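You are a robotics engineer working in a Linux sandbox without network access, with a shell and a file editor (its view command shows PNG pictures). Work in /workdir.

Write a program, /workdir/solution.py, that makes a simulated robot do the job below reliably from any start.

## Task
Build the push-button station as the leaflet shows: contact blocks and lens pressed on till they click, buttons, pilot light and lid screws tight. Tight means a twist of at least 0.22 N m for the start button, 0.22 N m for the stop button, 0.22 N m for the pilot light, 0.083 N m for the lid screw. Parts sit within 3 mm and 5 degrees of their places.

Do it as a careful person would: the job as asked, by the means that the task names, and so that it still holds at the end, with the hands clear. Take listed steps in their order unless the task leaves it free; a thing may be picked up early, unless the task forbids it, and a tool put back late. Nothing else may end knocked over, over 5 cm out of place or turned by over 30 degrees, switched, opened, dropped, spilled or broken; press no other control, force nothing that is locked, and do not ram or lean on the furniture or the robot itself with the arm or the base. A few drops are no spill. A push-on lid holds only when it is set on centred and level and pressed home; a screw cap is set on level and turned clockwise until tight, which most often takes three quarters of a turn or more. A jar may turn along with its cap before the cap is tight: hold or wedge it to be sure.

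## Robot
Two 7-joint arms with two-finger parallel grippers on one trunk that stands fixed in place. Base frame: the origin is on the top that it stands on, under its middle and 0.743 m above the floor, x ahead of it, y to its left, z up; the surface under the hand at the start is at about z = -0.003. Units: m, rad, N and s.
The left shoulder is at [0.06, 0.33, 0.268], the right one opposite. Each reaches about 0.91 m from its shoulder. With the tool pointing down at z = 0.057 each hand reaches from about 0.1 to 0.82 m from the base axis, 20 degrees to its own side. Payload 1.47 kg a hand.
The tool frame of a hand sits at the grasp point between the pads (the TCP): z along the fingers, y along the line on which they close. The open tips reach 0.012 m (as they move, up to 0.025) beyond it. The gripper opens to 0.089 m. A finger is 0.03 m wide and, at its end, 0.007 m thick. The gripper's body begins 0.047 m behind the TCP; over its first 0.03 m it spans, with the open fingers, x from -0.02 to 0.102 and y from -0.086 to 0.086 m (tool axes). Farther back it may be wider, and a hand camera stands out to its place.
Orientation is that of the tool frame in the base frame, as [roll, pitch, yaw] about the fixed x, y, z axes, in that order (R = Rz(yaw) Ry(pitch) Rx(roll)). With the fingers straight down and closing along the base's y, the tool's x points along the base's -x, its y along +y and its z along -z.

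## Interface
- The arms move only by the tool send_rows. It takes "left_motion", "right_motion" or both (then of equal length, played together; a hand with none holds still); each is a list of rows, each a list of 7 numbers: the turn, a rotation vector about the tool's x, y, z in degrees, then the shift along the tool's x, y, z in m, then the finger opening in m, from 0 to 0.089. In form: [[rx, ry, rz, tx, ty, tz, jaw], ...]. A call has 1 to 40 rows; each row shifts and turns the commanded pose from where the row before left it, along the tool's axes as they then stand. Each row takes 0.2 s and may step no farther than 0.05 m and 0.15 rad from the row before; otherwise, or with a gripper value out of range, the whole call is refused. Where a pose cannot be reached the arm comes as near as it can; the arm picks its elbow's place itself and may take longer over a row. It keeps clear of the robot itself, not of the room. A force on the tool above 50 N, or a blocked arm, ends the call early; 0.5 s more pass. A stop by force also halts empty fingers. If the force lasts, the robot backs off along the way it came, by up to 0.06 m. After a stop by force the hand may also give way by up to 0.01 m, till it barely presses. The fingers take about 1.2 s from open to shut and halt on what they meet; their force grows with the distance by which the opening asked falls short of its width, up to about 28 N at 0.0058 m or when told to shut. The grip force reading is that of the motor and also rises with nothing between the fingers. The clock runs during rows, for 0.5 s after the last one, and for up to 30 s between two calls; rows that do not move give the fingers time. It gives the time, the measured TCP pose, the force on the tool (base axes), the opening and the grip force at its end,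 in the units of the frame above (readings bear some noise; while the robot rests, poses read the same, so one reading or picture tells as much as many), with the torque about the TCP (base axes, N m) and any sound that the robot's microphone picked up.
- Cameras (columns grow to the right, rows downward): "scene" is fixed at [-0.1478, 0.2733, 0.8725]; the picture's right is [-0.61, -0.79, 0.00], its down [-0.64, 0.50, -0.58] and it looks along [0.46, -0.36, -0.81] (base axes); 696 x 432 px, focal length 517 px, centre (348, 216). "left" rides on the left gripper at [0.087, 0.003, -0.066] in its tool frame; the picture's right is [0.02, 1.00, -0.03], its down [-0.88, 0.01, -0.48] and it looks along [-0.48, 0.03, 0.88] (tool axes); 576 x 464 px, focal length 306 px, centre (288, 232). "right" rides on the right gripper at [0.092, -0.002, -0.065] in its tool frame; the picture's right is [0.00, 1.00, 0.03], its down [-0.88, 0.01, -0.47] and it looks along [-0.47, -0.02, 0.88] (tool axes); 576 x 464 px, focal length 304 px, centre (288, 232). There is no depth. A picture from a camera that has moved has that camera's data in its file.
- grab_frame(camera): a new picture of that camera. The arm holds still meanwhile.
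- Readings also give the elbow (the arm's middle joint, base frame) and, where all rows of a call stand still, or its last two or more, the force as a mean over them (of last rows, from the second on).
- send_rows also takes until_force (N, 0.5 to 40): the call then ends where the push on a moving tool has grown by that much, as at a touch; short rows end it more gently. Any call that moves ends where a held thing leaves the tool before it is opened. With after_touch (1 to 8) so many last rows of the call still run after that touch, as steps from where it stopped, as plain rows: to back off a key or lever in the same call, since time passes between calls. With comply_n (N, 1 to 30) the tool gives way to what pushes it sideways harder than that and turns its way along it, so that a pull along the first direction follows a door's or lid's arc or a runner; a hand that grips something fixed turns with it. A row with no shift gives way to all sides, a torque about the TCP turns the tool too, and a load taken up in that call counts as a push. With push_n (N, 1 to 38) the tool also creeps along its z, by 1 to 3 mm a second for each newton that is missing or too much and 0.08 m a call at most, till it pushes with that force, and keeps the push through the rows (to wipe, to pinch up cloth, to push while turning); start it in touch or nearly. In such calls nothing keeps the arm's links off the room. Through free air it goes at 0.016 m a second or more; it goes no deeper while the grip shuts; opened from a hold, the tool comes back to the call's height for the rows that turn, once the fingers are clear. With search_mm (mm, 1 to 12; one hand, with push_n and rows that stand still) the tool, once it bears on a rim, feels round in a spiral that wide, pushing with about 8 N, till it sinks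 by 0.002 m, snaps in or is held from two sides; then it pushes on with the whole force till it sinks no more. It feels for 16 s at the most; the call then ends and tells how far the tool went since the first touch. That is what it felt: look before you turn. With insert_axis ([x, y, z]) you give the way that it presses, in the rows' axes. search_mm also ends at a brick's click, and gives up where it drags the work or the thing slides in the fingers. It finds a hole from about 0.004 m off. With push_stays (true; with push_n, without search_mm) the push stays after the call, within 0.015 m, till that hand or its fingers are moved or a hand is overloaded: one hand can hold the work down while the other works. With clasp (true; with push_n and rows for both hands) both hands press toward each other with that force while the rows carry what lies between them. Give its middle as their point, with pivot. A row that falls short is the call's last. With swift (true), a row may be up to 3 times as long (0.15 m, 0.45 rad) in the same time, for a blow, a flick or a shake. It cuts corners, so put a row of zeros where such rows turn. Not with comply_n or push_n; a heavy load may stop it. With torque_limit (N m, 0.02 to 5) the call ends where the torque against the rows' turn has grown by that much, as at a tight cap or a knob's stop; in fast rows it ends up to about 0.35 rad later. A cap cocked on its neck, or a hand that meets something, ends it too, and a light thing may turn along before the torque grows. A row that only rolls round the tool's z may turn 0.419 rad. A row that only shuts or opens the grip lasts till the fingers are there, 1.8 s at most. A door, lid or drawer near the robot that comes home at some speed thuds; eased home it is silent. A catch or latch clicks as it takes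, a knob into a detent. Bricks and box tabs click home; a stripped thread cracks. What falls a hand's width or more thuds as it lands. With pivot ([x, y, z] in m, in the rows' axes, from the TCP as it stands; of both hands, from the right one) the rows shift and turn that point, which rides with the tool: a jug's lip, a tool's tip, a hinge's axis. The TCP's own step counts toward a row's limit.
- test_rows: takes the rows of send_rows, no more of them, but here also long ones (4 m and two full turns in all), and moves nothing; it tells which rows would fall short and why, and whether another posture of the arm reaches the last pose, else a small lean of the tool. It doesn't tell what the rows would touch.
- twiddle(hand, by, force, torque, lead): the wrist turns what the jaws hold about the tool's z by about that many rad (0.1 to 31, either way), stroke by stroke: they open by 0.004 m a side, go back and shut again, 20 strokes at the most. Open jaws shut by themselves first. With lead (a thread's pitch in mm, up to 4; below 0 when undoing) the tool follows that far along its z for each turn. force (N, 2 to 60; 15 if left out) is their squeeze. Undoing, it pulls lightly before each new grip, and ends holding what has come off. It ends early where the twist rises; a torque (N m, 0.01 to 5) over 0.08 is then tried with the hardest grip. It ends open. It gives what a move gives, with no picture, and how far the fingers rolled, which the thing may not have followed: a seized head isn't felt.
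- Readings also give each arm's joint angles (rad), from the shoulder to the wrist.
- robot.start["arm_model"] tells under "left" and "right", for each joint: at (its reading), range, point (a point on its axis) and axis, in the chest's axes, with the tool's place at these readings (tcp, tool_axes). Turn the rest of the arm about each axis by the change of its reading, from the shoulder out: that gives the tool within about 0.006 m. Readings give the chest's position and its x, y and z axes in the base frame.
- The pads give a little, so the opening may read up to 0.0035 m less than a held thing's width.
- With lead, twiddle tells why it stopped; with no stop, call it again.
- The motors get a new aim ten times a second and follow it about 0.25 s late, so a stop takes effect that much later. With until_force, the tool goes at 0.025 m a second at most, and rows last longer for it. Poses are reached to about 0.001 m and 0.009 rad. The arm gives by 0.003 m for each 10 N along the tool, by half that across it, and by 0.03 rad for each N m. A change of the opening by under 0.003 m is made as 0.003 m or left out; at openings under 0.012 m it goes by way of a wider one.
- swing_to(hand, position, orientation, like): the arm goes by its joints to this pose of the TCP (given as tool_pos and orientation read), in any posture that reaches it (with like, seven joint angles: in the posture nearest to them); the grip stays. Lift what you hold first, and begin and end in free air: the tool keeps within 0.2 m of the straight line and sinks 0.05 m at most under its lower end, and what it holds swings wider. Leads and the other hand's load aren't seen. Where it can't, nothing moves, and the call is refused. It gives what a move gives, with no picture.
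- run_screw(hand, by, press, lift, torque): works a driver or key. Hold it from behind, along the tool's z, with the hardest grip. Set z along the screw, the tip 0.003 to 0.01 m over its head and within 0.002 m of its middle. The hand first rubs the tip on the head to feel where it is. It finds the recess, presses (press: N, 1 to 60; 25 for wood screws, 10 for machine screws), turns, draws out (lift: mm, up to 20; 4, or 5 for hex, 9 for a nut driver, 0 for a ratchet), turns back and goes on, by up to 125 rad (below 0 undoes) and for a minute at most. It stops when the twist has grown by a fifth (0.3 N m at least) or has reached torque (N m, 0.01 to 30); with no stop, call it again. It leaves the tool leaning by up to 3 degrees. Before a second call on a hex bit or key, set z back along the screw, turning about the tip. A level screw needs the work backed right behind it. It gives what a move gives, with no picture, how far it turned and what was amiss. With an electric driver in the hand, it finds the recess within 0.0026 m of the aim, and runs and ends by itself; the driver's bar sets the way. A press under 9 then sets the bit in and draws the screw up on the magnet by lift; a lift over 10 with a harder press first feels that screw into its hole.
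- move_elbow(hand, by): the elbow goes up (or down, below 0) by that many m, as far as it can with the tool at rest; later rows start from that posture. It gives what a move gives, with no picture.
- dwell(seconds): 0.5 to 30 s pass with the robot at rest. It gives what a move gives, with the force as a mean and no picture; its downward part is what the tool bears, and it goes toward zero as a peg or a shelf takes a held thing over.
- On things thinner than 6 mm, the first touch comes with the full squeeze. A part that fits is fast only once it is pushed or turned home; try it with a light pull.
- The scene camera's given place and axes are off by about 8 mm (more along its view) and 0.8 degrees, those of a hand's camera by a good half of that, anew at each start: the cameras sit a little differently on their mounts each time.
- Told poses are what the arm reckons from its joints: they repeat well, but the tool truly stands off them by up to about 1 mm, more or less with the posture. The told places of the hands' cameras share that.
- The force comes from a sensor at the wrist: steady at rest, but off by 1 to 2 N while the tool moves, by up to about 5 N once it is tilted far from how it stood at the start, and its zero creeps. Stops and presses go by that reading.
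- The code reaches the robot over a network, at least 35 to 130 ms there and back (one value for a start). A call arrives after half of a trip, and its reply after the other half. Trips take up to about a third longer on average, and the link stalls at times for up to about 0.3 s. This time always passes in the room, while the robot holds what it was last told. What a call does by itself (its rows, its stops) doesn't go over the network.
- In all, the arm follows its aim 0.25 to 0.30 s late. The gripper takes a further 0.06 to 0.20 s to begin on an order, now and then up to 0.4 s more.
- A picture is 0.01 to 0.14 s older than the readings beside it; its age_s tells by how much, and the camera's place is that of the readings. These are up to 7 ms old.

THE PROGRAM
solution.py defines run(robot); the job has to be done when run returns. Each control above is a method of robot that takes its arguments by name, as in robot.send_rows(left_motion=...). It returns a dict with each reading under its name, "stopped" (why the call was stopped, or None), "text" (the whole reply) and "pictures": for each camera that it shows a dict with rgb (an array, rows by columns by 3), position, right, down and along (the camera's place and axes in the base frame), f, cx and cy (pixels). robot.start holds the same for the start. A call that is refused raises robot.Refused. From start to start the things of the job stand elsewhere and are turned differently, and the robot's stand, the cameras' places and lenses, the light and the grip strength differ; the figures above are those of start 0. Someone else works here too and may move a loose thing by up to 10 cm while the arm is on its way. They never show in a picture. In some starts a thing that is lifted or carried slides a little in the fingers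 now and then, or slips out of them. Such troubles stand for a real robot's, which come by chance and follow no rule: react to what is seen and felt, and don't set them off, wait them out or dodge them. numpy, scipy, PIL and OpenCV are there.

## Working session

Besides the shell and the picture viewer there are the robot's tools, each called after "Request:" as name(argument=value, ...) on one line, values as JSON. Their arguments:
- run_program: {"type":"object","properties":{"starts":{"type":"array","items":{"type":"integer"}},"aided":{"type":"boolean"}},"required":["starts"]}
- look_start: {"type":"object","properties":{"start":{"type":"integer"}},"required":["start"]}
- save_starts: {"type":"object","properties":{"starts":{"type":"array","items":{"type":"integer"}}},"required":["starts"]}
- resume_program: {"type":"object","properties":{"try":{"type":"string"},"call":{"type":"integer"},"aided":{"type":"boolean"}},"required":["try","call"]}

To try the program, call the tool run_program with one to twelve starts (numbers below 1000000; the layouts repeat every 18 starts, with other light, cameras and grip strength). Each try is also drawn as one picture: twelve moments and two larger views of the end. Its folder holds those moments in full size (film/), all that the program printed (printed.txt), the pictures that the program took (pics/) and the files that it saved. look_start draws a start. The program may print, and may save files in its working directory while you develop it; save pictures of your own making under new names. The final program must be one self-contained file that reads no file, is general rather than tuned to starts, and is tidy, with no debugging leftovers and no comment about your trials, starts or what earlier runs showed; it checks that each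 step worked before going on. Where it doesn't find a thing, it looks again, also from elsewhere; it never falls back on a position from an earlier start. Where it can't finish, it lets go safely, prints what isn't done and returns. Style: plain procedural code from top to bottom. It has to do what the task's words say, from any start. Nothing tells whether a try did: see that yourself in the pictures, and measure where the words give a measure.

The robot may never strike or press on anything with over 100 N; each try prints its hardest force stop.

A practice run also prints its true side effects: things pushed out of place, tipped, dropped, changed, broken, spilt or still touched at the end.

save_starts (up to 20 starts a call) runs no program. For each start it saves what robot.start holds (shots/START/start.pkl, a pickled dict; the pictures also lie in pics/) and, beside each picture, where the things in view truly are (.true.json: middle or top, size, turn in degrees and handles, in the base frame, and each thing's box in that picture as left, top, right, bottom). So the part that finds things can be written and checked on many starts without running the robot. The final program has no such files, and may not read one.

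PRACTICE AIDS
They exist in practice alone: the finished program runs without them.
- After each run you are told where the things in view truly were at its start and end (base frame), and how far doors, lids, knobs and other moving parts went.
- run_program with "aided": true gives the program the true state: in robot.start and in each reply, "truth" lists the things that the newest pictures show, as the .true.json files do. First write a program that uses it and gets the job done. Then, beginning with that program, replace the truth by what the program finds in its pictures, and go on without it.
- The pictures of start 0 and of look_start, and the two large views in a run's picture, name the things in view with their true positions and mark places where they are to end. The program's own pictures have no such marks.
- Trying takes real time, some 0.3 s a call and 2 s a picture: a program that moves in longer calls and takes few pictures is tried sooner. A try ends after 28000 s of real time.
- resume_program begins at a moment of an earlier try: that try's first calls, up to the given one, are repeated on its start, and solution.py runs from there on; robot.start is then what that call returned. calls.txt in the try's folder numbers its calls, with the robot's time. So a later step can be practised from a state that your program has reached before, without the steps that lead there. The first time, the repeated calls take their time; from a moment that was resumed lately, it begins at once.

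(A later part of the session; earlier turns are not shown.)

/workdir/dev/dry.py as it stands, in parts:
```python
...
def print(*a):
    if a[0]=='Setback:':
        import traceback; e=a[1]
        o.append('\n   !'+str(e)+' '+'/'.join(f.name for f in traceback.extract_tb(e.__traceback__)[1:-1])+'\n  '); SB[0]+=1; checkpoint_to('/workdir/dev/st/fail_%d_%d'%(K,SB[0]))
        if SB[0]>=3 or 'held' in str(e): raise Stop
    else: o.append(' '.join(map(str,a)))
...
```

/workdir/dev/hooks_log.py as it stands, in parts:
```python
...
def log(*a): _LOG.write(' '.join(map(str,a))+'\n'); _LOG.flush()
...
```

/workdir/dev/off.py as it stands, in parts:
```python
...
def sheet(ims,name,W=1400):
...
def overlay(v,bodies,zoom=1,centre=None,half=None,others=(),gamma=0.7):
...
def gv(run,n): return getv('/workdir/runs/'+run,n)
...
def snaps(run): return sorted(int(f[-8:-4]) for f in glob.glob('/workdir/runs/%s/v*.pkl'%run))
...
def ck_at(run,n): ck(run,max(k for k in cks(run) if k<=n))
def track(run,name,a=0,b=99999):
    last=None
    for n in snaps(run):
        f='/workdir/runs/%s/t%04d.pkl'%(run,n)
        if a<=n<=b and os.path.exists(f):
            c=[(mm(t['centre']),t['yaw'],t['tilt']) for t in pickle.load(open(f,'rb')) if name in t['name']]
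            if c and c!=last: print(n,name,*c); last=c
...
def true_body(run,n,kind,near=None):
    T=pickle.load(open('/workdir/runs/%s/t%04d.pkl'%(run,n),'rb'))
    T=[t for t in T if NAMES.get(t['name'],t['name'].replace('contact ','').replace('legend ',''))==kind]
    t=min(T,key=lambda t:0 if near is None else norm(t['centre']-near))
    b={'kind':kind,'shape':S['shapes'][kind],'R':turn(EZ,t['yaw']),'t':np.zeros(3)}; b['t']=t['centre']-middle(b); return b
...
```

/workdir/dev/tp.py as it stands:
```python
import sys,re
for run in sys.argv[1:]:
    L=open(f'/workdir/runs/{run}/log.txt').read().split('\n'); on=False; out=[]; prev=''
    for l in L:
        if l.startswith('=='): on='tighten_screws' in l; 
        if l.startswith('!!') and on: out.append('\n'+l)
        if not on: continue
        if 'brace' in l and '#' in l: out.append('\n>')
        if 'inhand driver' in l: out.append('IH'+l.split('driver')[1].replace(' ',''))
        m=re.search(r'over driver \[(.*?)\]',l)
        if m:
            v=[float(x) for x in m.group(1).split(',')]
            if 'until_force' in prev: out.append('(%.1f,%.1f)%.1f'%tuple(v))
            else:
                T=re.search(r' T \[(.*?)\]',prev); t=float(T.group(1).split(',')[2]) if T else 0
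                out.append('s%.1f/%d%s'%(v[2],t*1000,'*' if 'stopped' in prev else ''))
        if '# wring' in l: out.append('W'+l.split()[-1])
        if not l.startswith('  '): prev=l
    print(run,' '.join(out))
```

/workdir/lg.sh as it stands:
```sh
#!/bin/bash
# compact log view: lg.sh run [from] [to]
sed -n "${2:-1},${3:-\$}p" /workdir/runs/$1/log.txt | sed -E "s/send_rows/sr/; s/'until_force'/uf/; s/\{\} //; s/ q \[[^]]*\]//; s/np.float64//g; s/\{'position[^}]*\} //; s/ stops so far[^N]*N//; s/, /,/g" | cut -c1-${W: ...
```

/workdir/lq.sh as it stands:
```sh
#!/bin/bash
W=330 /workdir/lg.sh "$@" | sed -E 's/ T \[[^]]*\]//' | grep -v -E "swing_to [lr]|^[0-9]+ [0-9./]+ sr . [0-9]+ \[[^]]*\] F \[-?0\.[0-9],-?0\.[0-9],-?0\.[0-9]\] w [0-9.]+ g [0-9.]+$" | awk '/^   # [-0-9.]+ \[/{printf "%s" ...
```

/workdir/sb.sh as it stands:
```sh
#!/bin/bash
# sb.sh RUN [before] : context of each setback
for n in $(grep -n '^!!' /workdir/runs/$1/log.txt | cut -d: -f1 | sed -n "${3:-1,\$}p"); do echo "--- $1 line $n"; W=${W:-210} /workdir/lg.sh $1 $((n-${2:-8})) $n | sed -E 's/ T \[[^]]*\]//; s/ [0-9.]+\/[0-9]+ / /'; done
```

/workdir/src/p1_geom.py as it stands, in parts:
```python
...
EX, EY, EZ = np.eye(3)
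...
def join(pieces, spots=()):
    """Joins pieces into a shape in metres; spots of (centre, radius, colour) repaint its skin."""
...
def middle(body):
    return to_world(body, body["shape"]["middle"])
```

View /workdir/runs/044_start24/film.png

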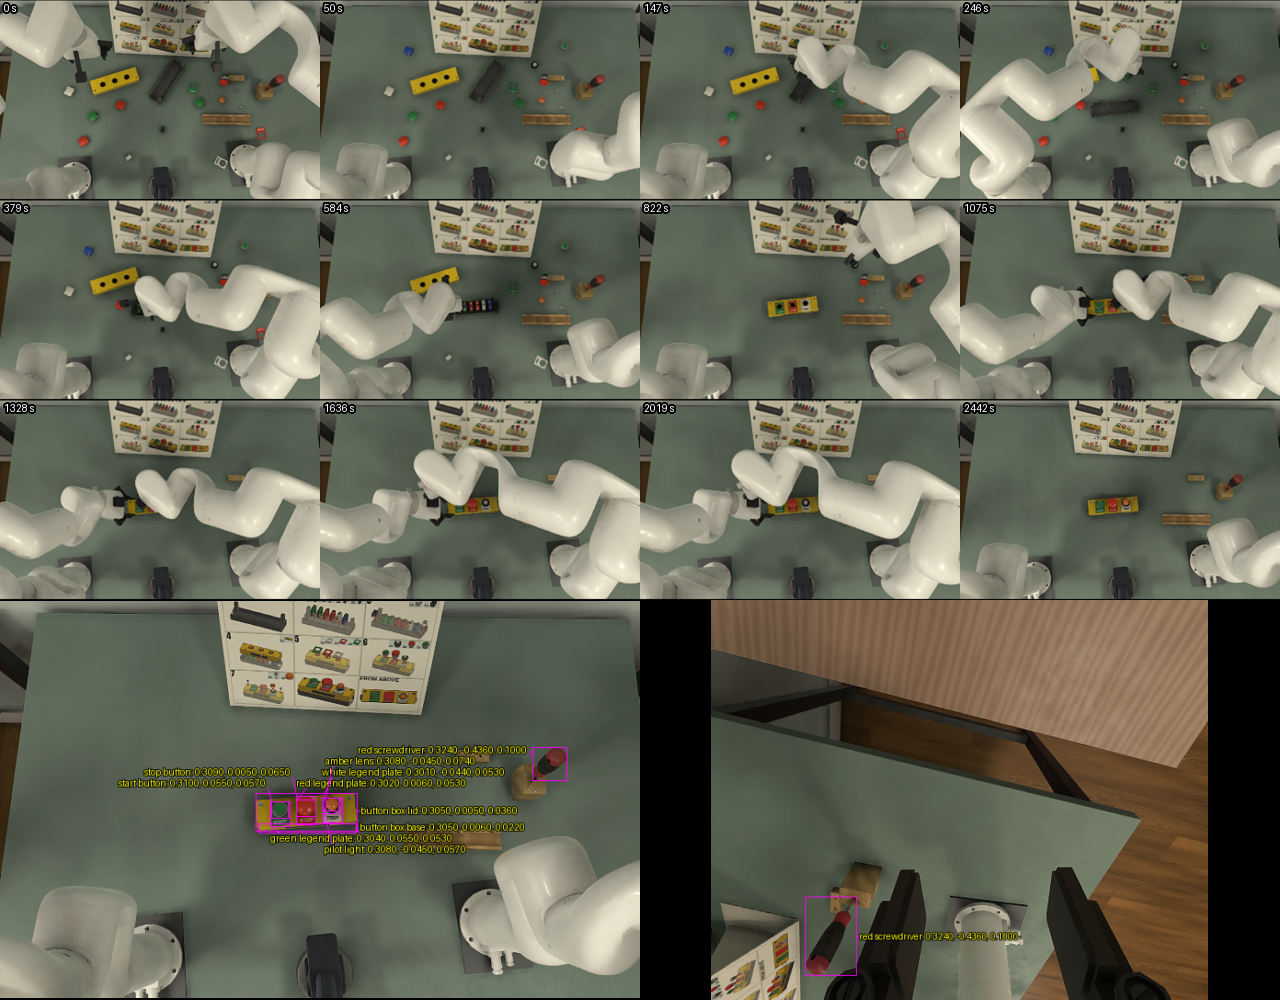

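```bash
cd /workdir && cat > dev/tm.py <<'E'
import sys,re
for run in sys.argv[1:]:
    last='0/0'; o=[]
    for l in open(f'/workdir/runs/{run}/log.txt'):
        m=re.match(r'\d+ ([\d.]+)/(\d+)',l)
        if m: last='%.0f/%s'%(float(m.group(1)),m.group(2))
        if l.startswith('=='): w=l.split(); o.append('%s%s:%s/c%s'%(w[1][:2],''.join(x[:2] for x in w[2:-2]),last,w[-1]))
    print(run,*o,last)
E
python dev/tm.py 044_start24 044_start20 044_start22 044_start27; ./lq.sh 044_start20 715 822 | cut -c1-215
```

```text
044_start24 ca:59/48/c7 pl:116/110/c57 ingrbl:169/202/c61 ingrbl:269/301/c78 inrebl:332/361/c83 inrebl:388/417/c88 inwhbl:438/468/c93 inblbl:502/528/c96 pl:560/584/c99 inblgr:560/584/c99 inwhgr:586/611/c100 pl:642/680/c106 inli:642/680/c106 ingrpl:685/724/c107 inrepl:710/754/c108 inwhpl:768/817/c111 instbu:818/882/c114 inpibu:875/978/c116 tistbu:930/1066/c120 tipibu:1033/1480/c121 instbu:1153/1874/c123 tistbu:1248/2012/c140 insc:1358/2411/c142 insc:1415/2465/c147 ti:1478/2528/c154 ti:1525/2633/c157 ti:1818/3678/c162 ti:1937/3895/c168 inle:2406/5777/c176 pa:2436/5816/c180 2442/5820
044_start20 ca:70/55/c7 pl:171/203/c58 ingrbl:204/235/c61 ingrbl:267/292/c66 inrebl:439/471/c96 inrebl:549/577/c108 inwhbl:691/719/c135 inblbl:760/785/c146 pl:924/949/c178 inblgr:924/949/c178 inwhgr:951/973/c179 inwhgr:1139/1223/c186 inwhgr:1178/1264/c195 1180/1267
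044_start22 ca:65/51/c7 pl:121/122/c63 ingrbl:186/226/c66 ingrbl:252/283/c70 inrebl:330/358/c81 inrebl:406/442/c89 inrebl:652/666/c150 inrebl:658/672/c150 inwhbl:664/678/c151 inwhbl:672/687/c151 inblbl:682/697/c152 inblbl:688/704/c152 inrebl:693/709/c153 inrebl:699/716/c153 706/723
044_start27 ca:69/53/c7 pl:167/206/c66 ingrbl:194/233/c69 ingrbl:259/292/c73 inrebl:333/359/c77 inrebl:408/429/c82 inwhbl:464/483/c86 inblbl:522/539/c90 pl:596/606/c95 inblgr:620/630/c97 inwhgr:732/757/c108 inwhgr:751/774/c113 inwhgr:762/786/c118 inwhgr:905/944/c125 907/947

523 snap left 1008
   # refit white grommet [0.4,0.7,0.0] 0.5 0.81
525 986.3/1010 sr l 5 {uf: 7.0} [425.8,308.7,40.3] F [-0.5,0.0,0.3] w 0.0263 g 0.1
526 987.7/1010 sr l 4 {uf: 4.0} [425.4,308.9,36.7] F [-0.3,0.1,0.3] w 0.0263 g 0.1
532 snap left 1020
   # inhand white grommet [-0.0,-0.2,-0.0] [0.0,-0.0,0.0] 0.5
   # refit base [-0.6,-0.3,0.0] 0.1 0.58
534 998.3/1023 sr l 1 {uf: 7.0} [206.0,-130.5,62.6] F [-0.2,0.3,0.2] w 0.014 g 27.7
535 1000.4/1025 sr l 23 {uf: 4.0} [206.3,-130.6,58.3] F [-0.1,0.3,0.6] w 0.014 g 28.5 stopped in row 7 (left hand): TOUCH
   # over white grommet [0.0,0.4,14.9] 
536 1017.7/1051 sr l 3 {'push_n': 12,'search_mm': 3} [202.7,-131.6,58.5] F [0.4,-1.9,6.5] w 0.014 g 27.6 the left tool went since the first touch: [-0.0036,-0.0002,-0.0001]
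537 1019.6/1054 sr l 6 {'push_n': 1.5} [202.2,-128.7,58.6] F [-0.5,-1.2,2.9] w 0.014 g 28.0
   # over white grommet [-1.1,-4.0,15.2] 
   # over white grommet [-1.1,-4.0,15.2] 
540 snap left 1057
   # inhand white grommet [-0.0,0.0,-0.0] [-0.0,0.0,0.0] 0.39
   # refit base [-2.9,2.7,0.0] -0.8 0.51
542 1023.8/1059 sr l 1 {uf: 7.0} [202.7,-127.0,62.9] F [-0.4,0.0,0.2] w 0.014 g 27.9
543 1025.9/1062 sr l 23 {uf: 4.0} [202.8,-127.7,58.6] F [-0.6,-0.2,0.6] w 0.014 g 27.8 stopped in row 8 (left hand): TOUCH
   # over white grommet [0.3,0.9,15.2] 
544 1043.2/1086 sr l 3 {'push_n': 12,'search_mm': 3} [200.0,-129.5,58.2] F [0.6,-1.7,7.2] w 0.0143 g 27.3 the left tool went since the first touch: [-0.003,-0.001,-0.0001]
545 1045.0/1089 sr l 6 {'push_n': 1.5} [198.7,-126.1,58.3] F [-0.4,-0.3,1.2] w 0.0143 g 27.9
   # over white grommet [-0.7,-3.1,14.9] 
   # over white grommet [-0.7,-3.1,14.9] 
547 1046.7/1090 sr l 1 {uf: 7.0} [201.6,-127.3,62.3] F [-1.1,-0.1,0.2] w 0.0143 g 28.1
548 1048.6/1092 sr l 22 {uf: 4.0} [201.9,-127.2,59.0] F [-0.4,0.3,0.3] w 0.0143 g 28.0 stopped in row 6 (left hand): TOUCH
   # over white grommet [-0.0,-0.1,15.6] 
549 1065.8/1117 sr l 3 {'push_n': 12,'search_mm': 3} [201.8,-125.4,58.3] F [-2.1,-1.7,9.6] w 0.0143 g 27.8 the left tool went since the first touch: [-0.0004,0.0031,0.0]
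550 1067.7/1120 sr l 6 {'push_n': 1.5} [201.5,-120.7,58.2] F [0.0,0.2,1.2] w 0.0143 g 28.4
   # over white grommet [-6.1,-1.7,14.8] 
   # over white grommet [-6.1,-1.7,14.8] 
553 snap left 1123
   # inhand white grommet [0.2,0.1,0.2] [0.0,0.1,-0.1] 0.46
   # refit base [-0.7,6.0,-0.0] -1.1 0.27
555 1071.9/1126 sr l 1 {uf: 7.0} [199.9,-121.5,62.6] F [-0.4,0.3,0.4] w 0.0143 g 28.4
556 1073.7/1128 sr l 23 {uf: 4.0} [199.7,-121.4,59.8] F [-0.6,0.2,0.2] w 0.0143 g 28.2 stopped in row 6 (left hand): TOUCH
   # over white grommet [0.4,0.5,16.2] 
557 1091.0/1154 sr l 3 {'push_n': 12,'search_mm': 3} [202.7,-123.6,58.2] F [0.7,2.0,7.1] w 0.0143 g 27.9 the left tool went since the first touch: [0.0025,-0.0015,-0.0008]
558 1092.8/1156 sr l 6 {'push_n': 1.5} [201.7,-122.4,58.2] F [-1.2,0.7,1.3] w 0.0143 g 28.0
   # over white grommet [0.9,2.7,14.7] 
   # over white grommet [0.9,2.7,14.7] 
560 1094.5/1158 sr l 1 {uf: 7.0} [198.9,-119.9,62.6] F [-0.4,0.2,0.0] w 0.0143 g 27.2
561 1096.0/1160 sr l 23 {uf: 4.0} [198.9,-119.9,60.5] F [-0.5,0.0,0.4] w 0.0143 g 27.6 stopped in row 4 (left hand): TOUCH
   # over white grommet [-0.6,-0.6,16.9] 
562 1113.2/1187 sr l 3 {'push_n': 12,'search_mm': 3} [198.9,-116.8,60.4] F [-3.4,-0.2,8.8] w 0.0143 g 28.0 the left tool went since the first touch: [-0.0002,0.0038,0.0]
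563 1115.1/1189 sr l 6 {'push_n': 1.5} [199.5,-113.3,60.2] F [-0.6,0.3,1.3] w 0.0143 g 27.9
   # over white grommet [-7.0,-1.2,16.6] 
   # over white grommet [-7.0,-1.2,16.6] 
565 1117.0/1191 sr l 1 {uf: 7.0} [198.3,-122.3,62.4] F [-0.6,0.4,0.3] w 0.0143 g 28.3
566 1118.8/1193 sr l 22 {uf: 4.0} [198.6,-122.2,60.4] F [-0.6,0.1,0.9] w 0.0143 g 27.4 stopped in row 6 (left hand): TOUCH
   # over white grommet [1.5,-0.5,16.8] 
567 1136.0/1219 sr l 3 {'push_n': 12,'search_mm': 3} [198.9,-119.5,60.5] F [-2.5,-1.1,8.0] w 0.0143 g 27.9 the left tool went since the first touch: [0.0002,0.0031,0.0]
568 1137.9/1222 sr l 6 {'push_n': 1.5} [199.0,-115.8,60.4] F [-1.0,0.3,1.6] w 0.0143 g 28.3
   # over white grommet [-4.6,-1.2,16.8] 
   # over white grommet [-4.6,-1.2,16.8] 
!! Setback: the white grommet did not go in
CHECKPOINT 569
== install white grommet cpu 186
570 1140.4/1225 sr l 5 [199.5,-116.3,113.4] F [-1.0,0.3,0.4] w 0.0143 g 27.8
574 snap left 1232
   # inhand white grommet [-0.0,0.1,1.7] [-0.0,0.2,-0.0] 0.47
575 1148.7/1234 sr l 4 {uf: 7.0} [425.8,308.9,41.0] F [-0.5,0.2,0.5] w 0.0143 g 27.9
576 1150.8/1236 sr l 8 {uf: 4.0} [425.5,309.2,37.3] F [-0.9,0.0,1.1] w 0.0143 g 27.6 stopped in row 7 (left hand): TOUCH
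579 snap left 1237
   # refit white grommet [-0.2,-0.3,0.0] 0.2 0.78
   # plancpu 8.6
   # take white grommet 5.15 left [425.1,310.6,8.8] grip [0.0,2.0,36.5] w 14.5 lean 0 0 to 0
582 snap left 1252
   # refit white grommet [0.0,0.3,0.0] -0.7 0.78
583 1165.5/1253 sr l 1 [425.3,313.1,81.3] F [-1.1,0.2,0.6] w 0.0263 g 0.1
584 1167.8/1254 sr l 5 {uf: 7.0} [424.8,313.0,40.0] F [-0.7,0.3,0.8] w 0.0263 g 0.0
585 1169.2/1255 sr l 4 {uf: 4.0} [424.9,312.9,36.8] F [-0.6,0.2,0.7] w 0.0263 g 0.1
591 snap left 1264
   # inhand white grommet [0.4,0.3,0.4] [-0.0,0.2,0.1] 0.39
   # UNCONVINCING base 0.15
!! Setback: the base is not where it was
CHECKPOINT 591
== install white grommet cpu 195
```

```bash
cd /workdir && export OMP_NUM_THREADS=1 OPENBLAS_NUM_THREADS=1 && sed -n 1,109p src/p2_parts.py | grep -n -i -A9 'def grommet\|def base_shape' | cut -c1-170; cat > dev/t68.py <<'E'
exec(open('dev/off.py').read())
run='044_start20'; track(run,'blanking',480); track(run,'box base',470); track(run,'cable gr',470)
ck_at(run,500); ims=[]
for n in (523,532,553,591):
    v=gv(run,n); g=true_body(run,n,'white grommet'); ims.append(overlay(v,[],2,middle(g)-EZ*.02,115))
sheet(ims,'a',920)
E
python dev/t68.py
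```

```text
5:def base_shape():
6-    pieces = [box(-100, 100, -29, 29, 0.5, 3.6, "black"), box(-100, 100, -29, -26.1, 3.6, 24, "black"),
7-              box(-100, 100, 26.1, 29, 3.6, 24, "black")]
8-    for k in (-1, 1):
9-        ends = (k * 100, k * 97.1)
10-        pieces += [box(*ends, -26.1, -18.2, 3.6, 24, "black"), box(*ends, 0.2, 26.1, 3.6, 24, "black"),
11-                   box(*ends, -18.2, 0.2, 3.6, 8, "black"), box(k * 84, k * 96, 13, 25, 3.6, 55, "black"),
12-                   ring(2, vec(k * 90, 19, 55)), box(k * 77.2, k * 87.1, -25.35, -23.2, 3.6, 28, "black")]
13-        pieces += [lathe([(1.4, 3.6), (1.4, 11)], "black", 26 * i - 65, 4 + k * 11) for i in range(6)]
14-    return join(pieces)
--
35:def grommet_shape(colour):
36-    return join([box(k * 2.05, k * 6.85, -11.75, 11.75, 0, 17.3, colour, 0.4) for k in (1, -1)]
37-                + [box(-2.05, 2.05, -8.7, 8.7, 1, 17)])
38-
39-
40-def plate_shape(colour):
41-    bars = [box(*sides, 0, 4)[0][0] for sides in ((-18, -12, -12, 12), (12, 18, -12, 12), (-18, 18, 12, 16.8), (-18, 18, -31.2, -12))]
42-    return join([(bars, *box(-18, 18, -31.2, 16.8, 0, 4, colour)[1:]), ring(13.1, 4 * EZ)],
43-                [(4 * EZ, 14, "any"), (4 * EZ, 9, "table")] + [(vec(x, -24, 4), 5.5, "any") for x in range(-12, 13, 4)])
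44-
484 blanking ([88.0, 24.0, 8.0], -173.0, 0)
515 blanking ([426.0, 310.0, 49.0], -180.0, 0)
520 blanking ([426.0, 310.0, 8.0], -180.0, 0)
532 blanking ([205.0, -130.0, 71.0], -100.0, 0)
540 blanking ([205.0, -129.0, 71.0], -100.0, 0)
553 blanking ([205.0, -130.0, 70.0], -100.0, 0)
574 blanking ([425.0, 310.0, 46.0], -180.0, 0)
579 blanking ([425.0, 310.0, 8.0], -180.0, 0)
591 blanking ([196.0, -120.0, 71.0], 78.0, 0)
476 box base ([231.0, -33.0, 28.0], -100.0, 0)
484 box base ([232.0, -31.0, 28.0], -100.0, 0)
540 box base ([229.0, -29.0, 28.0], -101.0, 0)
553 box base ([230.0, -22.0, 28.0], -104.0, 0)
574 box base ([242.0, -21.0, 28.0], -110.0, 0)
476 cable gr ([308.0, 45.0, 8.0], 85.0, 0)
496 cable gr ([240.0, 71.0, 72.0], 80.0, 0)
502 cable gr ([241.0, 71.0, 15.0], 80.0, 0)
540 cable gr ([240.0, 74.0, 15.0], 79.0, 0)
553 cable gr ([245.0, 80.0, 15.0], 76.0, 0)
574 cable gr ([268.0, 79.0, 15.0], 70.0, 0)
```

View /workdir/v/a.png

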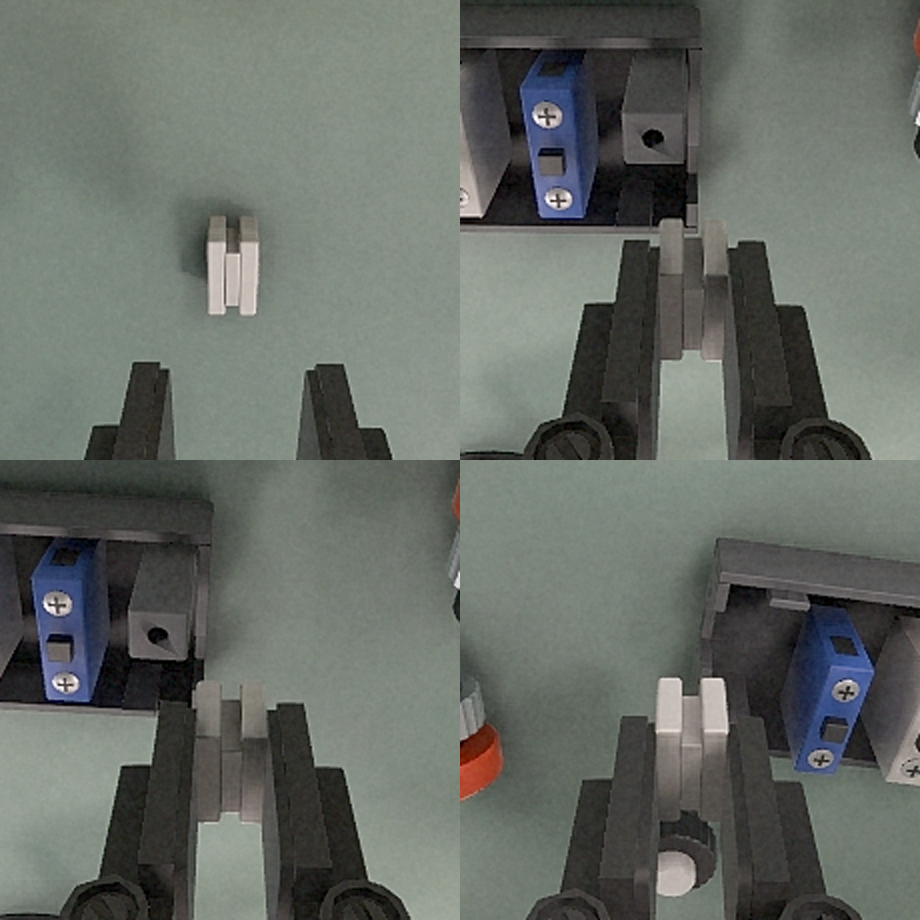

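```bash
cd /workdir && ./lq.sh 044_start27 483 659 | grep -E 'over |search|refit base|inhand|!!|take|UNCONV' | uniq | sed -E 's/ F \[.*the (left|right) tool//; s/   # //' | cut -c1-130 | tr '\n' ';' | sed 's/ grommet//g'; echo; ./sb.sh 044_start27 8 1,2; grep -h -c search_mm runs/04*/log.txt | tr '\n' ' '; for r in runs/04*; do grep -B1 -A2 search_mm $r/log.txt | grep 'over ' | grep -v grommet | sed 's/   # over//' | tr '\n' ' '; done
```

```text
take black 9.23 right [303.2,-77.6,4.2] grip [-4.0,0.0,25.8] w 24.3 lean 0 0 to [194.0,198.0,-4.9];inhand black [-0.3,0.0,-0.3] [-0.0,0.1,0.0] 0.52;take black 4.57 right [193.4,198.0,3.8] grip [0.0,4.0,36.3] w 14.3 lean 0 0 to 0;inhand black [0.2,-0.1,0.2] [-0.0,0.2,-0.0] 0.39;refit base [-0.1,-0.7,-0.1] -0.2 0.66;over black [-0.3,0.6,14.6] ;383 701.5/718 sr r 3 {'push_n': 12,'search_mm': 3} [272.9,113.1,53.4] went since the first touch: [-0.0009,0.003,0.0];over black [-2.9,0.2,14.7] ;inhand black [-0.5,0.2,-0.5] [-0.0,0.1,0.0] 0.34;refit base [-1.0,3.0,-0.1] 0.1 0.63;over black [-1.3,0.4,16.0] ;391 727.5/753 sr r 3 {'push_n': 12,'search_mm': 3} [271.5,116.9,36.7] went since the first touch: [-0.0006,0.0031,-0.0001];over black [-3.9,0.5,-0.6] ;over black [0.3,0.1,-0.0] seen;take white 7.99 left [198.8,-295.6,3.9] grip [0.0,4.0,36.3] w 14.3 lean 0 0 to 0;!! Setback: the left arm did not get through;take white 8.77 left [198.8,-295.6,4.0] grip [1.0,0.0,28.5] w 24.3 lean 12 12 to [150.0,60.0,-4.9];UNCONVINCING white 0.0;!! Setback: the white is not where it was;take white 3.95 left [253.3,-266.1,4.1] grip [0.0,4.0,36.3] w 14.3 lean 0 0 to 0;inhand white [-0.2,0.2,-0.2] [0.0,-0.0,0.0] 0.28;refit base [-0.5,0.7,0.1] 0.3 0.63;over white [0.3,0.2,15.5] ;446 853.0/870 sr l 3 {'push_n': 12,'search_mm': 3} [233.9,-78.7,53.8] went since the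 first touch: [0.0005,0.0033,0.0];over white [-4.8,1.1,15.4] ;inhand white [0.1,0.1,0.1] [0.0,0.1,-0.0] 0.31;refit base [1.8,5.6,-0.0] -0.0 0.58;over white [0.1,0.2,15.5] ;454 878.2/906 sr l 3 {'push_n': 12,'search_mm': 3} [236.7,-71.9,53.6] went since the first touch: [0.0011,0.0039,0.0];over white [-5.8,0.5,15.4] ;over white [1.1,-0.4,17.2] ;459 900.8/939 sr l 3 {'push_n': 12,'search_mm': 3} [234.4,-73.7,55.8] went since the first touch: [0.0,0.003,0.0];over white [-2.7,-0.2,17.2] ;inhand white [0.2,-0.1,0.2] [0.0,0.0,-0.0] 0.3;UNCONVINCING base 0.17;!! Setback: the base is not where it was;
--- 044_start27 line 568
397 swing_to r 0 [136.2,-763.6,348.0] F [0.8,-0.7,-0.5] w 0.0211 g 0.1
398 swing_to l 0 [405.4,341.8,340.9] F [-0.7,-0.5,-0.5] w 0.0688 g 0.0
399 swing_to l 0 [474.1,17.8,274.8] F [-1.1,-1.0,-0.5] w 0.0688 g 0.1
- swing_to REFUSED it found no way there; nothing moved [219.1,-299.3,115.1] [1.33,0.73,-0.0,1.33,0.0,1.09,0.17]
400 swing_to l 0 [387.8,-163.6,204.4] F [-0.9,-1.0,-1.1] w 0.0688 g 0.1
- swing_to REFUSED it found no way there; nothing moved [219.1,-299.3,115.1] [1.33,0.73,-0.0,1.33,0.0,1.09,0.17]
401 sr l 7 [247.7,-277.4,130.8] F [-0.7,-0.2,-0.7] w 0.0688 g 0.1 left hand out of reach,approached as far as the arm can: row 6 (row 6: the arm would meet the other arm; short by 
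402 sr l 2 [247.5,-277.0,130.6] F [-0.8,-0.5,-0.4] w 0.0688 g 0.1 left hand out of reach,approached as far as the arm can: row 1 (row 1: the arm would meet the other arm; short by 
!! Setback: the left arm did not get through
--- 044_start27 line 578
== install white grommet cpu 113
403 sr l 5 [247.1,-276.2,158.2] F [-1.0,-0.8,-0.7] w 0.0688 g 0.1 left hand out of reach,approached as far as the arm can: row 4 (row 4: the arm would meet the other arm; short by 
   # plancpu 5.0
   # take white grommet 8.77 left [198.8,-295.6,4.0] grip [1.0,0.0,28.5] w 24.3 lean 12 12 to [150.0,60.0,-4.9]
404 swing_to l 0 [197.7,-296.4,89.1] F [-0.8,-0.4,0.0] w 0.0688 g 0.1
405 sr l 1 [198.2,-296.1,89.3] F [-0.5,-0.6,-0.2] w 0.0355 g 0.0
406 snap left 786
   # UNCONVINCING white grommet 0.0
!! Setback: the white grommet is not where it was
2 1 1 1 1 1 0 0 0 0 0 0 0 0 0 0 6 0 2 5 
```

```bash
cd /workdir && grep -n '^==' runs/044_start22/log.txt | head -9; ./sb.sh 044_start22 45 1 | grep -v swing_to | cut -c1-150;  ./sb.sh 044_start22 32 2 | grep -v swing_to| cut -c1-150;  ./sb.sh 044_start22 6 3
```

```text
46:== calibrate  cpu 7
86:== place_station  cpu 63
114:== install green block cpu 66
174:== install green block cpu 70
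232:== install red block cpu 81
301:== install red block cpu 89
418:== install red block cpu 150
426:== install red block cpu 150
434:== install white block cpu 151
--- 044_start22 line 299
   # refit red block [0.5,0.4,0.1] 0.0 0.43
   # plancpu 0.5
   # take red block 2.06 left [440.8,-59.6,10.1] grip [0.0,0.0,46.8] w 33.5 lean 0 0 to 180
188 sr l 1 [441.1,-59.9,103.7] F [0.0,0.3,0.2] w 0.0461 g 0.1
189 snap left 398
   # refit red block [0.1,0.5,0.1] -0.5 0.36
190 sr l 1 [441.4,-58.9,84.5] F [0.1,-0.1,-0.1] w 0.0461 g 0.1
191 sr l 5 {uf: 7.0} [440.4,-59.2,43.7] F [-0.1,0.3,0.2] w 0.0461 g 0.1
192 sr l 5 {uf: 4.0} [441.1,-59.6,40.9] F [-0.1,0.2,0.3] w 0.0461 g 0.1
193 sr l 1 [440.6,-59.2,40.4] F [0.0,0.2,0.2] w 0.0337 g 27.4
194 sr l 3 [440.8,-59.5,89.6] F [-0.1,0.3,-0.1] w 0.0337 g 28.1
197 snap left 410
   # inhand red block [-0.1,-0.1,-2.1] [0.0,0.6,0.0] 0.31
   # refit base [0.2,-0.1,-0.0] 0.0 0.51
198 sr l 1 [225.6,-87.5,64.5] F [0.1,0.0,0.3] w 0.0337 g 27.3
199 sr l 2 {uf: 7.0} [226.3,-87.9,50.5] F [-0.1,0.2,0.1] w 0.0337 g 28.0
200 sr l 9 {uf: 4.0} [226.4,-88.6,45.8] F [0.2,0.2,0.8] w 0.0337 g 27.6 stopped in row 8 (left hand): TOUCH
   # over red block [0.9,0.4,5.3] 
   # over red block [0.9,0.4,5.3] 
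201 sr l 6 {'push_n': 30} [226.8,-97.2,41.8] F [-4.6,-2.2,23.9] w 0.0337 g 27.8
202 sr l 6 {'push_n': 38} [227.1,-98.7,38.6] F [-6.0,0.9,37.6] w 0.0337 g 28.2
203 sr l 6 {'push_n': 1.5} [226.7,-88.2,39.4] F [0.7,-0.4,2.5] w 0.0337 g 27.4
204 sr l 1 [226.3,-88.1,38.9] F [-0.8,0.4,2.6] w 0.0399 g 0.0
205 sr l 3 [226.3,-88.1,98.3] F [0.1,0.2,0.4] w 0.0399 g 0.1
206 snap left 428
   # sits red block False 1 0.09
208 snap left 430
210 snap left 433
212 snap left 435
   # sits red block False 3 0.05
214 snap left 438
216 snap left 441
218 snap left 443
   # sits red block False 3 0.05
   # refit base [0.0,-0.0,-0.0] 0.0 0.35
!! Setback: the red block does not sit in its place
--- 044_start22 line 416
296 snap right 566
   # over red block [34.7,0.3,17.4] seen
   # plancpu 12.9
298 snap right 602
300 snap right 605
302 snap right 606
304 snap right 610
   # refit red block [0.2,0.0,0.2] 0.6 0.61
   # take red block 4.17 left [227.8,-94.2,5.8] grip [-13.6,-0.0,12.2] w 35.3 lean 0 19 to [382.7,-183.0,-2.2]
310 sr l 1 [228.1,-94.2,85.4] F [-0.1,-0.1,0.1] w 0.0399 g 0.2
311 snap left 653
   # refit red block [-0.2,0.1,-0.0] -0.7 0.57
312 sr l 1 [227.8,-94.2,65.4] F [0.1,-0.1,0.0] w 0.0399 g 0.0
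313 sr l 5 {uf: 7.0} [227.5,-93.9,23.9] F [0.0,-0.1,0.3] w 0.0399 g 0.1
314 sr l 4 {uf: 4.0} [228.1,-94.5,21.4] F [0.0,-0.1,0.3] w 0.0399 g 0.0
315 sr l 1 [228.1,-94.4,21.4] F [-0.1,0.2,0.6] w 0.0352 g 27.6
316 sr l 3 [227.4,-94.2,71.1] F [-0.1,-0.1,0.1] w 0.0352 g 28.0
317 sr l 1 [228.3,-94.4,83.3] F [-0.1,-0.1,0.0] w 0.0352 g 27.6
319 sr l 1 [377.2,-172.7,51.6] F [0.2,0.0,0.3] w 0.0352 g 27.8
320 snap left 664
   # inhand red block [-0.0,0.0,-0.0] [-0.0,1.1,-0.1] 0.41
321 sr l 4 {uf: 7.0} [377.3,-172.3,23.0] F [-0.4,0.6,1.2] w 0.0352 g 27.4 stopped in row 4 (left hand): TOUCH
!! Setback: something is in the way of the red block
--- 044_start22 line 424
== install red block cpu 150
322 sr l 6 [377.7,-172.7,72.9] F [0.1,-0.1,-0.1] w 0.0352 g 27.3
323 sr l 2 [401.1,-131.6,52.6] F [0.0,-0.1,0.2] w 0.0352 g 28.6
324 snap left 670
   # inhand red block [0.2,-0.0,0.2] [0.0,0.8,-0.1] 0.4
325 sr l 4 {uf: 7.0} [401.5,-133.0,23.4] F [-0.4,0.3,1.2] w 0.0352 g 27.9 stopped in row 4 (left hand): TOUCH
!! Setback: something is in the way of the red block
```

```bash
cd /workdir && export OMP_NUM_THREADS=1 OPENBLAS_NUM_THREADS=1 && ./lq.sh 044_start22 232 256 | cut -c1-150; sed -n '/^def block_shape/,/^$/p' src/p2_parts.py; cat > dev/t68.py <<'E'
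exec(open('dev/off.py').read())
run='044_start22'; track(run,'red contact',168,330)
ck_at(run,170); ims=[]
for n in [n for n in snaps(run) if 170<n<212]+[311,320]:
    v=gv(run,n); ims.append(cv2.resize(overlay(v,[])[120:400,148:428],None,fx=1.2,fy=1.2)); cv2.putText(ims[-1],str(n),(2,12),0,.4,(255,255,0))
sheet(ims,'a',1344)
E
python dev/t68.py
```

```text
== install red block cpu 81
   # plancpu 3.2
   # take red block 5.28 left [452.4,-44.7,-2.1] grip [-24.3,0.0,26.2] w 33.5 lean 26 64 to [440.0,-60.0,-7.3]
171 snap left 368
   # refit red block [-0.1,-0.1,-0.0] -0.4 0.47
173 340.0/370 sr l 5 {uf: 7.0} [456.0,-53.3,25.7] F [0.1,0.3,0.1] w 0.0456 g 0.2
174 341.4/371 sr l 4 {uf: 4.0} [455.9,-53.2,22.0] F [0.0,0.3,0.0] w 0.0456 g 0.1
180 snap left 385
   # inhand red block [0.1,-0.0,0.1] [-0.0,0.4,0.0] 0.25
181 352.9/388 sr l 4 {uf: 7.0} [428.6,-80.9,22.7] F [0.1,0.4,2.0] w 0.0337 g 27.6
182 354.0/389 sr l 8 {uf: 4.0} [428.3,-81.0,22.7] F [0.1,0.6,1.0] w 0.0337 g 28.2 stopped in row 3 (left hand): TOUCH
185 snap left 392
   # refit red block [0.5,0.4,0.1] 0.0 0.43
   # plancpu 0.5
   # take red block 2.06 left [440.8,-59.6,10.1] grip [0.0,0.0,46.8] w 33.5 lean 0 0 to 180
def block_shape(colour):
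    pieces = [box(-5.7, 5.7, -17.9, 17.9, 0, 33, colour), box(-2.8, 2.8, -2.8, 2.8, 33, 37, "black")]
    spots = []
    for k in (-1, 1):
        pieces += [ring(2, vec(0, k * 11, 0), -EZ), ring(3.2, vec(0, k * 11.6, 33))]
        spots += [(vec(0, k * 11, 0), 3, "any"), (vec(0, k * 11.6, 33), 4.5, "any"), (vec(0, k * 19.5, 25), 6, "any")]
    return join(pieces, spots)

168 red contact ([86.0, 73.0, -2.0], -59.0, 90) ([451.0, -42.0, -2.0], 115.0, 90)
180 red contact ([86.0, 73.0, -2.0], -59.0, 90) ([441.0, -60.0, 46.0], -120.0, 180)
185 red contact ([86.0, 73.0, -2.0], -59.0, 90) ([440.0, -60.0, 10.0], -120.0, 180)
197 red contact ([86.0, 73.0, -2.0], -59.0, 90) ([226.0, -89.0, 66.0], -100.0, 180)
206 red contact ([86.0, 73.0, -2.0], -59.0, 90) ([228.0, -94.0, 6.0], -99.0, 109)
320 red contact ([86.0, 73.0, -2.0], -59.0, 90) ([374.0, -168.0, 38.0], -98.0, 90)
324 red contact ([86.0, 73.0, -2.0], -59.0, 90) ([398.0, -127.0, 38.0], -145.0, 90)
328 red contact ([86.0, 73.0, -2.0], -59.0, 90) ([438.0, -57.0, 37.0], -143.0, 90)
```

View /workdir/v/a.png

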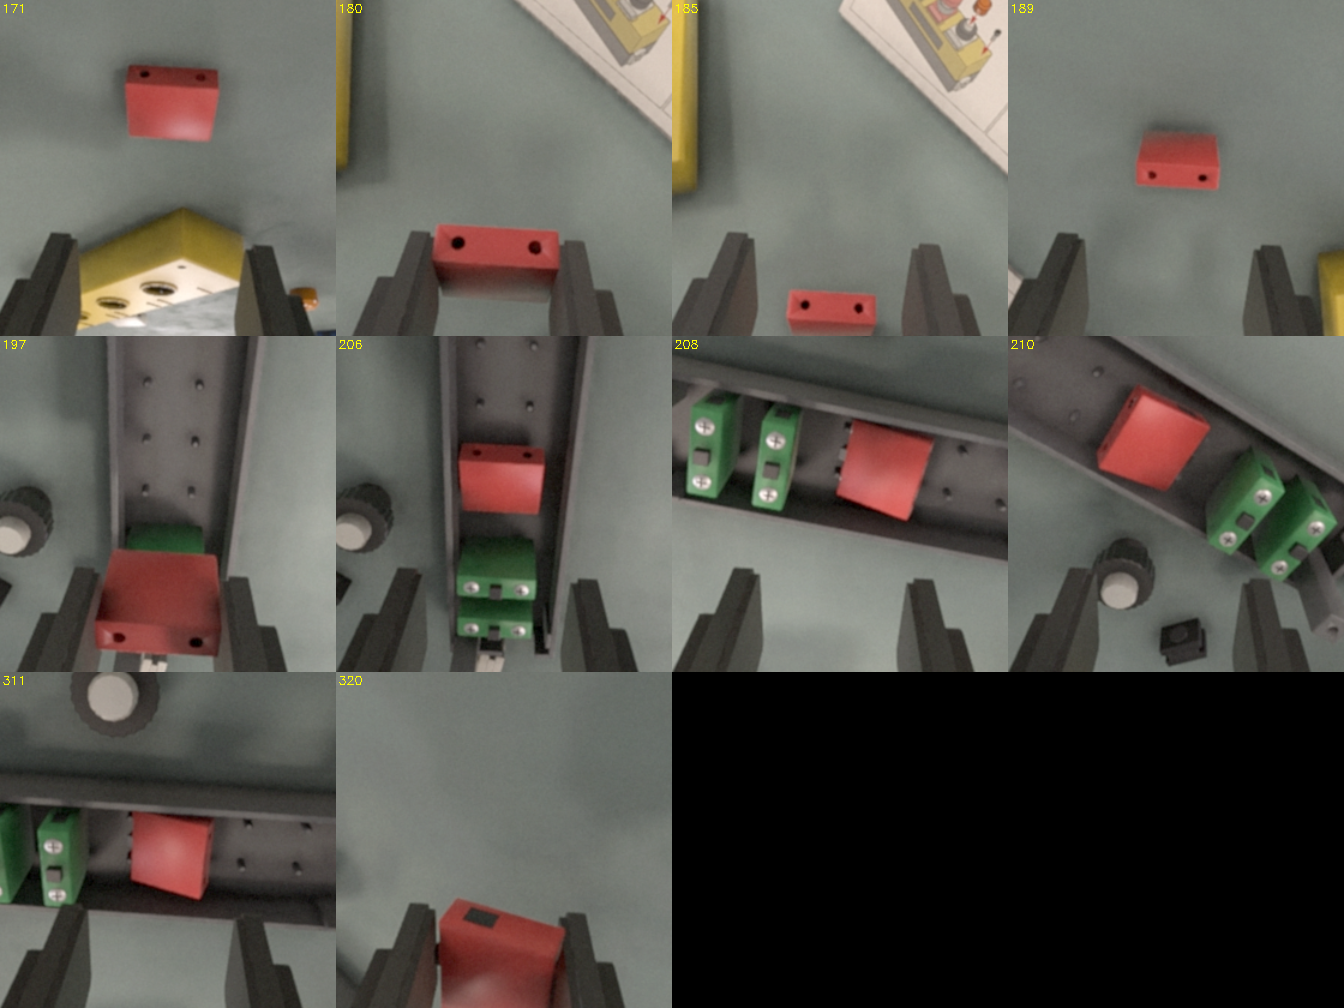

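```bash
cd /workdir && W=260 ./sb.sh 044_start24 7 1;  W=260 ./sb.sh 044_start24 7 3; python dev/tp.py 044_start24; grep wring runs/044_start24/log.txt | tr '\n' ' '
```

```text
--- 044_start24 line 1256
   # brace left [98.5,0.0,61.0] 1.58 5 cpu 0.6
925 sr r 3 [325.4,-434.6,316.0] F [-0.3,0.6,-0.5] w 0.0283 g 27.8
- swing_to REFUSED it found no way there; nothing moved [325.3,92.2,316.0] [1.01,0.07,0.0,1.71,0.0,1.36,-0.74]
926 swing_to r 0 [430.4,-208.6,334.2] F [-0.4,0.5,-0.5] w 0.0283 g 27.8
- swing_to REFUSED it found no way there; nothing moved [325.3,92.2,316.0] [1.01,0.07,0.0,1.71,0.0,1.36,-0.74]
927 sr r 10 [364.5,-20.2,323.2] F [-0.2,0.4,-0.5] w 0.0283 g 27.9 right hand out of reach,approached as far as the arm can: row 7 (row 7: the arm would meet the other arm; short by 0.024 m and 0.07 rad)
928 sr r 5 [357.8,-1.2,307.9] F [-0.4,0.5,-0.4] w 0.0283 g 27.9 right hand out of reach,approached as far as the arm can: row 1 (row 1: the arm would meet the other arm; short by 0.005 m and 0.017 rad)
!! Setback: the right arm did not get through
--- 044_start24 line 1536
   # brace left [98.5,0.0,61.0] 1.61 5 cpu 0.6
1145 sr r 3 [311.1,-446.8,316.6] F [0.0,0.5,-0.5] w 0.0283 g 27.9
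- swing_to REFUSED it found no way there; nothing moved [325.6,92.2,316.0] [1.01,0.07,0.0,1.71,0.0,1.36,-0.74]
1146 swing_to r 0 [430.2,-223.6,338.0] F [0.2,0.4,-0.4] w 0.0283 g 27.6
- swing_to REFUSED it found no way there; nothing moved [325.6,92.2,316.0] [1.01,0.07,0.0,1.71,0.0,1.36,-0.74]
1147 sr r 10 [364.9,-26.2,324.9] F [0.2,0.2,-0.7] w 0.0283 g 28.3 right hand out of reach,approached as far as the arm can: row 7 (row 7: the arm would meet the other arm; short by 0.025 m and 0.052 rad)
1148 sr r 5 [358.2,-9.1,311.2] F [0.2,0.4,-0.4] w 0.0283 g 28.0 right hand out of reach,approached as far as the arm can: row 1 (row 1: the arm would meet the robot's body; short by 0.008 m and 0.017 rad)
!! Setback: the right arm did not get through
044_start24 
> 
> 
!! Setback: the right arm did not get through IH[-0.1,0.1,-0.7][0.0,0.2,0.0]0.8 
> 
> IH[0.2,0.2,-0.4][-0.2,0.1,-0.2]0.76 (0.3,-3.4)3.2 (-1.2,1.0)1.0 s0.5/30 (-1.4,1.0)0.6 s-0.5/40 (-1.3,1.7)-2.4 (-1.1,1.2)-2.1 (-2.1,0.9)-1.2 (-1.1,1.6)-3.0 (-1.2,0.7)-2.0 (-1.4,1.3)-3.1 (-2.2,3.2)0.2 s-0.4/40 (-1.5,2.6)-0.6 s-3.2/40 (-1.5,2.3)-3.2 s-3.5/40 (-1.4,2.3)-3.4 s-3.6/40 (-1.6,2.1)-3.8 s-4.0/30 (-1.9,2.4)-3.3 s-3.9/40 (-1.6,2.1)-7.3 (-1.4,2.2)-7.6 (-1.8,2.1)-7.2 (-1.3,2.5)-7.6 (-4.4,3.1)-5.4 (0.6,-0.0)-5.6 (-2.4,4.9)-5.4 (-3.4,1.2)-5.9 (-1.3,2.4)-7.3 (-4.2,3.2)-5.4 (-0.8,0.8)-7.1 (-0.9,5.0)-5.7 (-4.2,1.1)-5.5 (-1.1,0.8)-7.4 (-3.9,5.3)-8.6 (-1.2,-1.0)-5.7 (0.8,5.3)-5.5 (-5.2,1.9)-5.6 (-0.8,0.9)-8.6 
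!! Setback: a screw did not get tight IH[-0.6,-0.1,-6.0][-0.1,-0.3,-0.1]0.78 
> 
> 
!! Setback: the right arm did not get through IH[-0.2,-0.6,0.1][0.5,0.5,0.3]0.79 
> 
> IH[0.0,-0.3,-0.2][0.5,-0.1,0.3]0.8 (0.1,-1.6)2.0 (-0.7,0.4)-0.1 s-1.5/30 (-0.6,0.1)-1.3 s-1.3/30 (-1.1,0.2)-1.5 s-1.7/30 (-1.2,0.5)-1.3 s-2.0/40 (-1.7,0.4)-1.8 s-2.1/40 (-1.8,0.5)-1.2 s-2.5/30 (-2.2,0.3)-2.2 s-2.6/40 (-2.4,0.5)-2.2 s-2.9/30 (-2.5,0.4)-1.6 s-2.9/40 (-2.6,0.4)-3.0 W0.14 s-3.3/170 s-3.3/170 
> IH[-0.1,0.2,0.1][-0.6,0.5,-0.4]0.76 (0.2,-2.2)2.9 (-1.1,0.3)0.8 s-0.2/0 (-0.7,0.0)-0.2 s-0.4/40 (-1.1,0.1)-0.3 s-0.5/30 (-1.0,-0.4)-0.6 s-0.8/30 (-0.9,0.1)-0.8 s-1.0/40 (-1.6,-0.3)-0.7 s-1.1/40 (-2.0,-0.1)-1.2 s-1.6/40 (-2.2,0.1)-1.4 s-1.7/40 (-2.1,-0.3)-1.7 s-2.0/40 (-2.0,-0.1)-2.0 s-2.1/40 (-2.1,-0.2)-2.0 s-2.2/40 (-1.2,0.0)-3.9 (-4.7,1.1)-1.4 s-1.8/30 (-4.0,0.0)-1.6 s-1.8/50 (-4.7,0.1)-1.6 s-1.8/30 (-3.8,-0.9)-2.2 s-4.9/20 (-4.7,-0.6)-1.7 (-3.6,-0.1)-2.4 (-4.7,-2.0)-1.8 (-2.2,0.1)-4.8 s-5.0/20 (-2.1,0.3)-3.7 s-5.2/40 (-2.6,-0.4)-4.4 s-5.5/40 (-2.3,-0.2)-5.4 W0.12 s-5.7/150 s-5.7/150 IH[-0.9,0.0,-0.6][-0.4,0.6,-0.3]0.7
   # wring 0.37    # wring 0.37    # wring 0.31    # wring 0.14    # wring 0.12 
```

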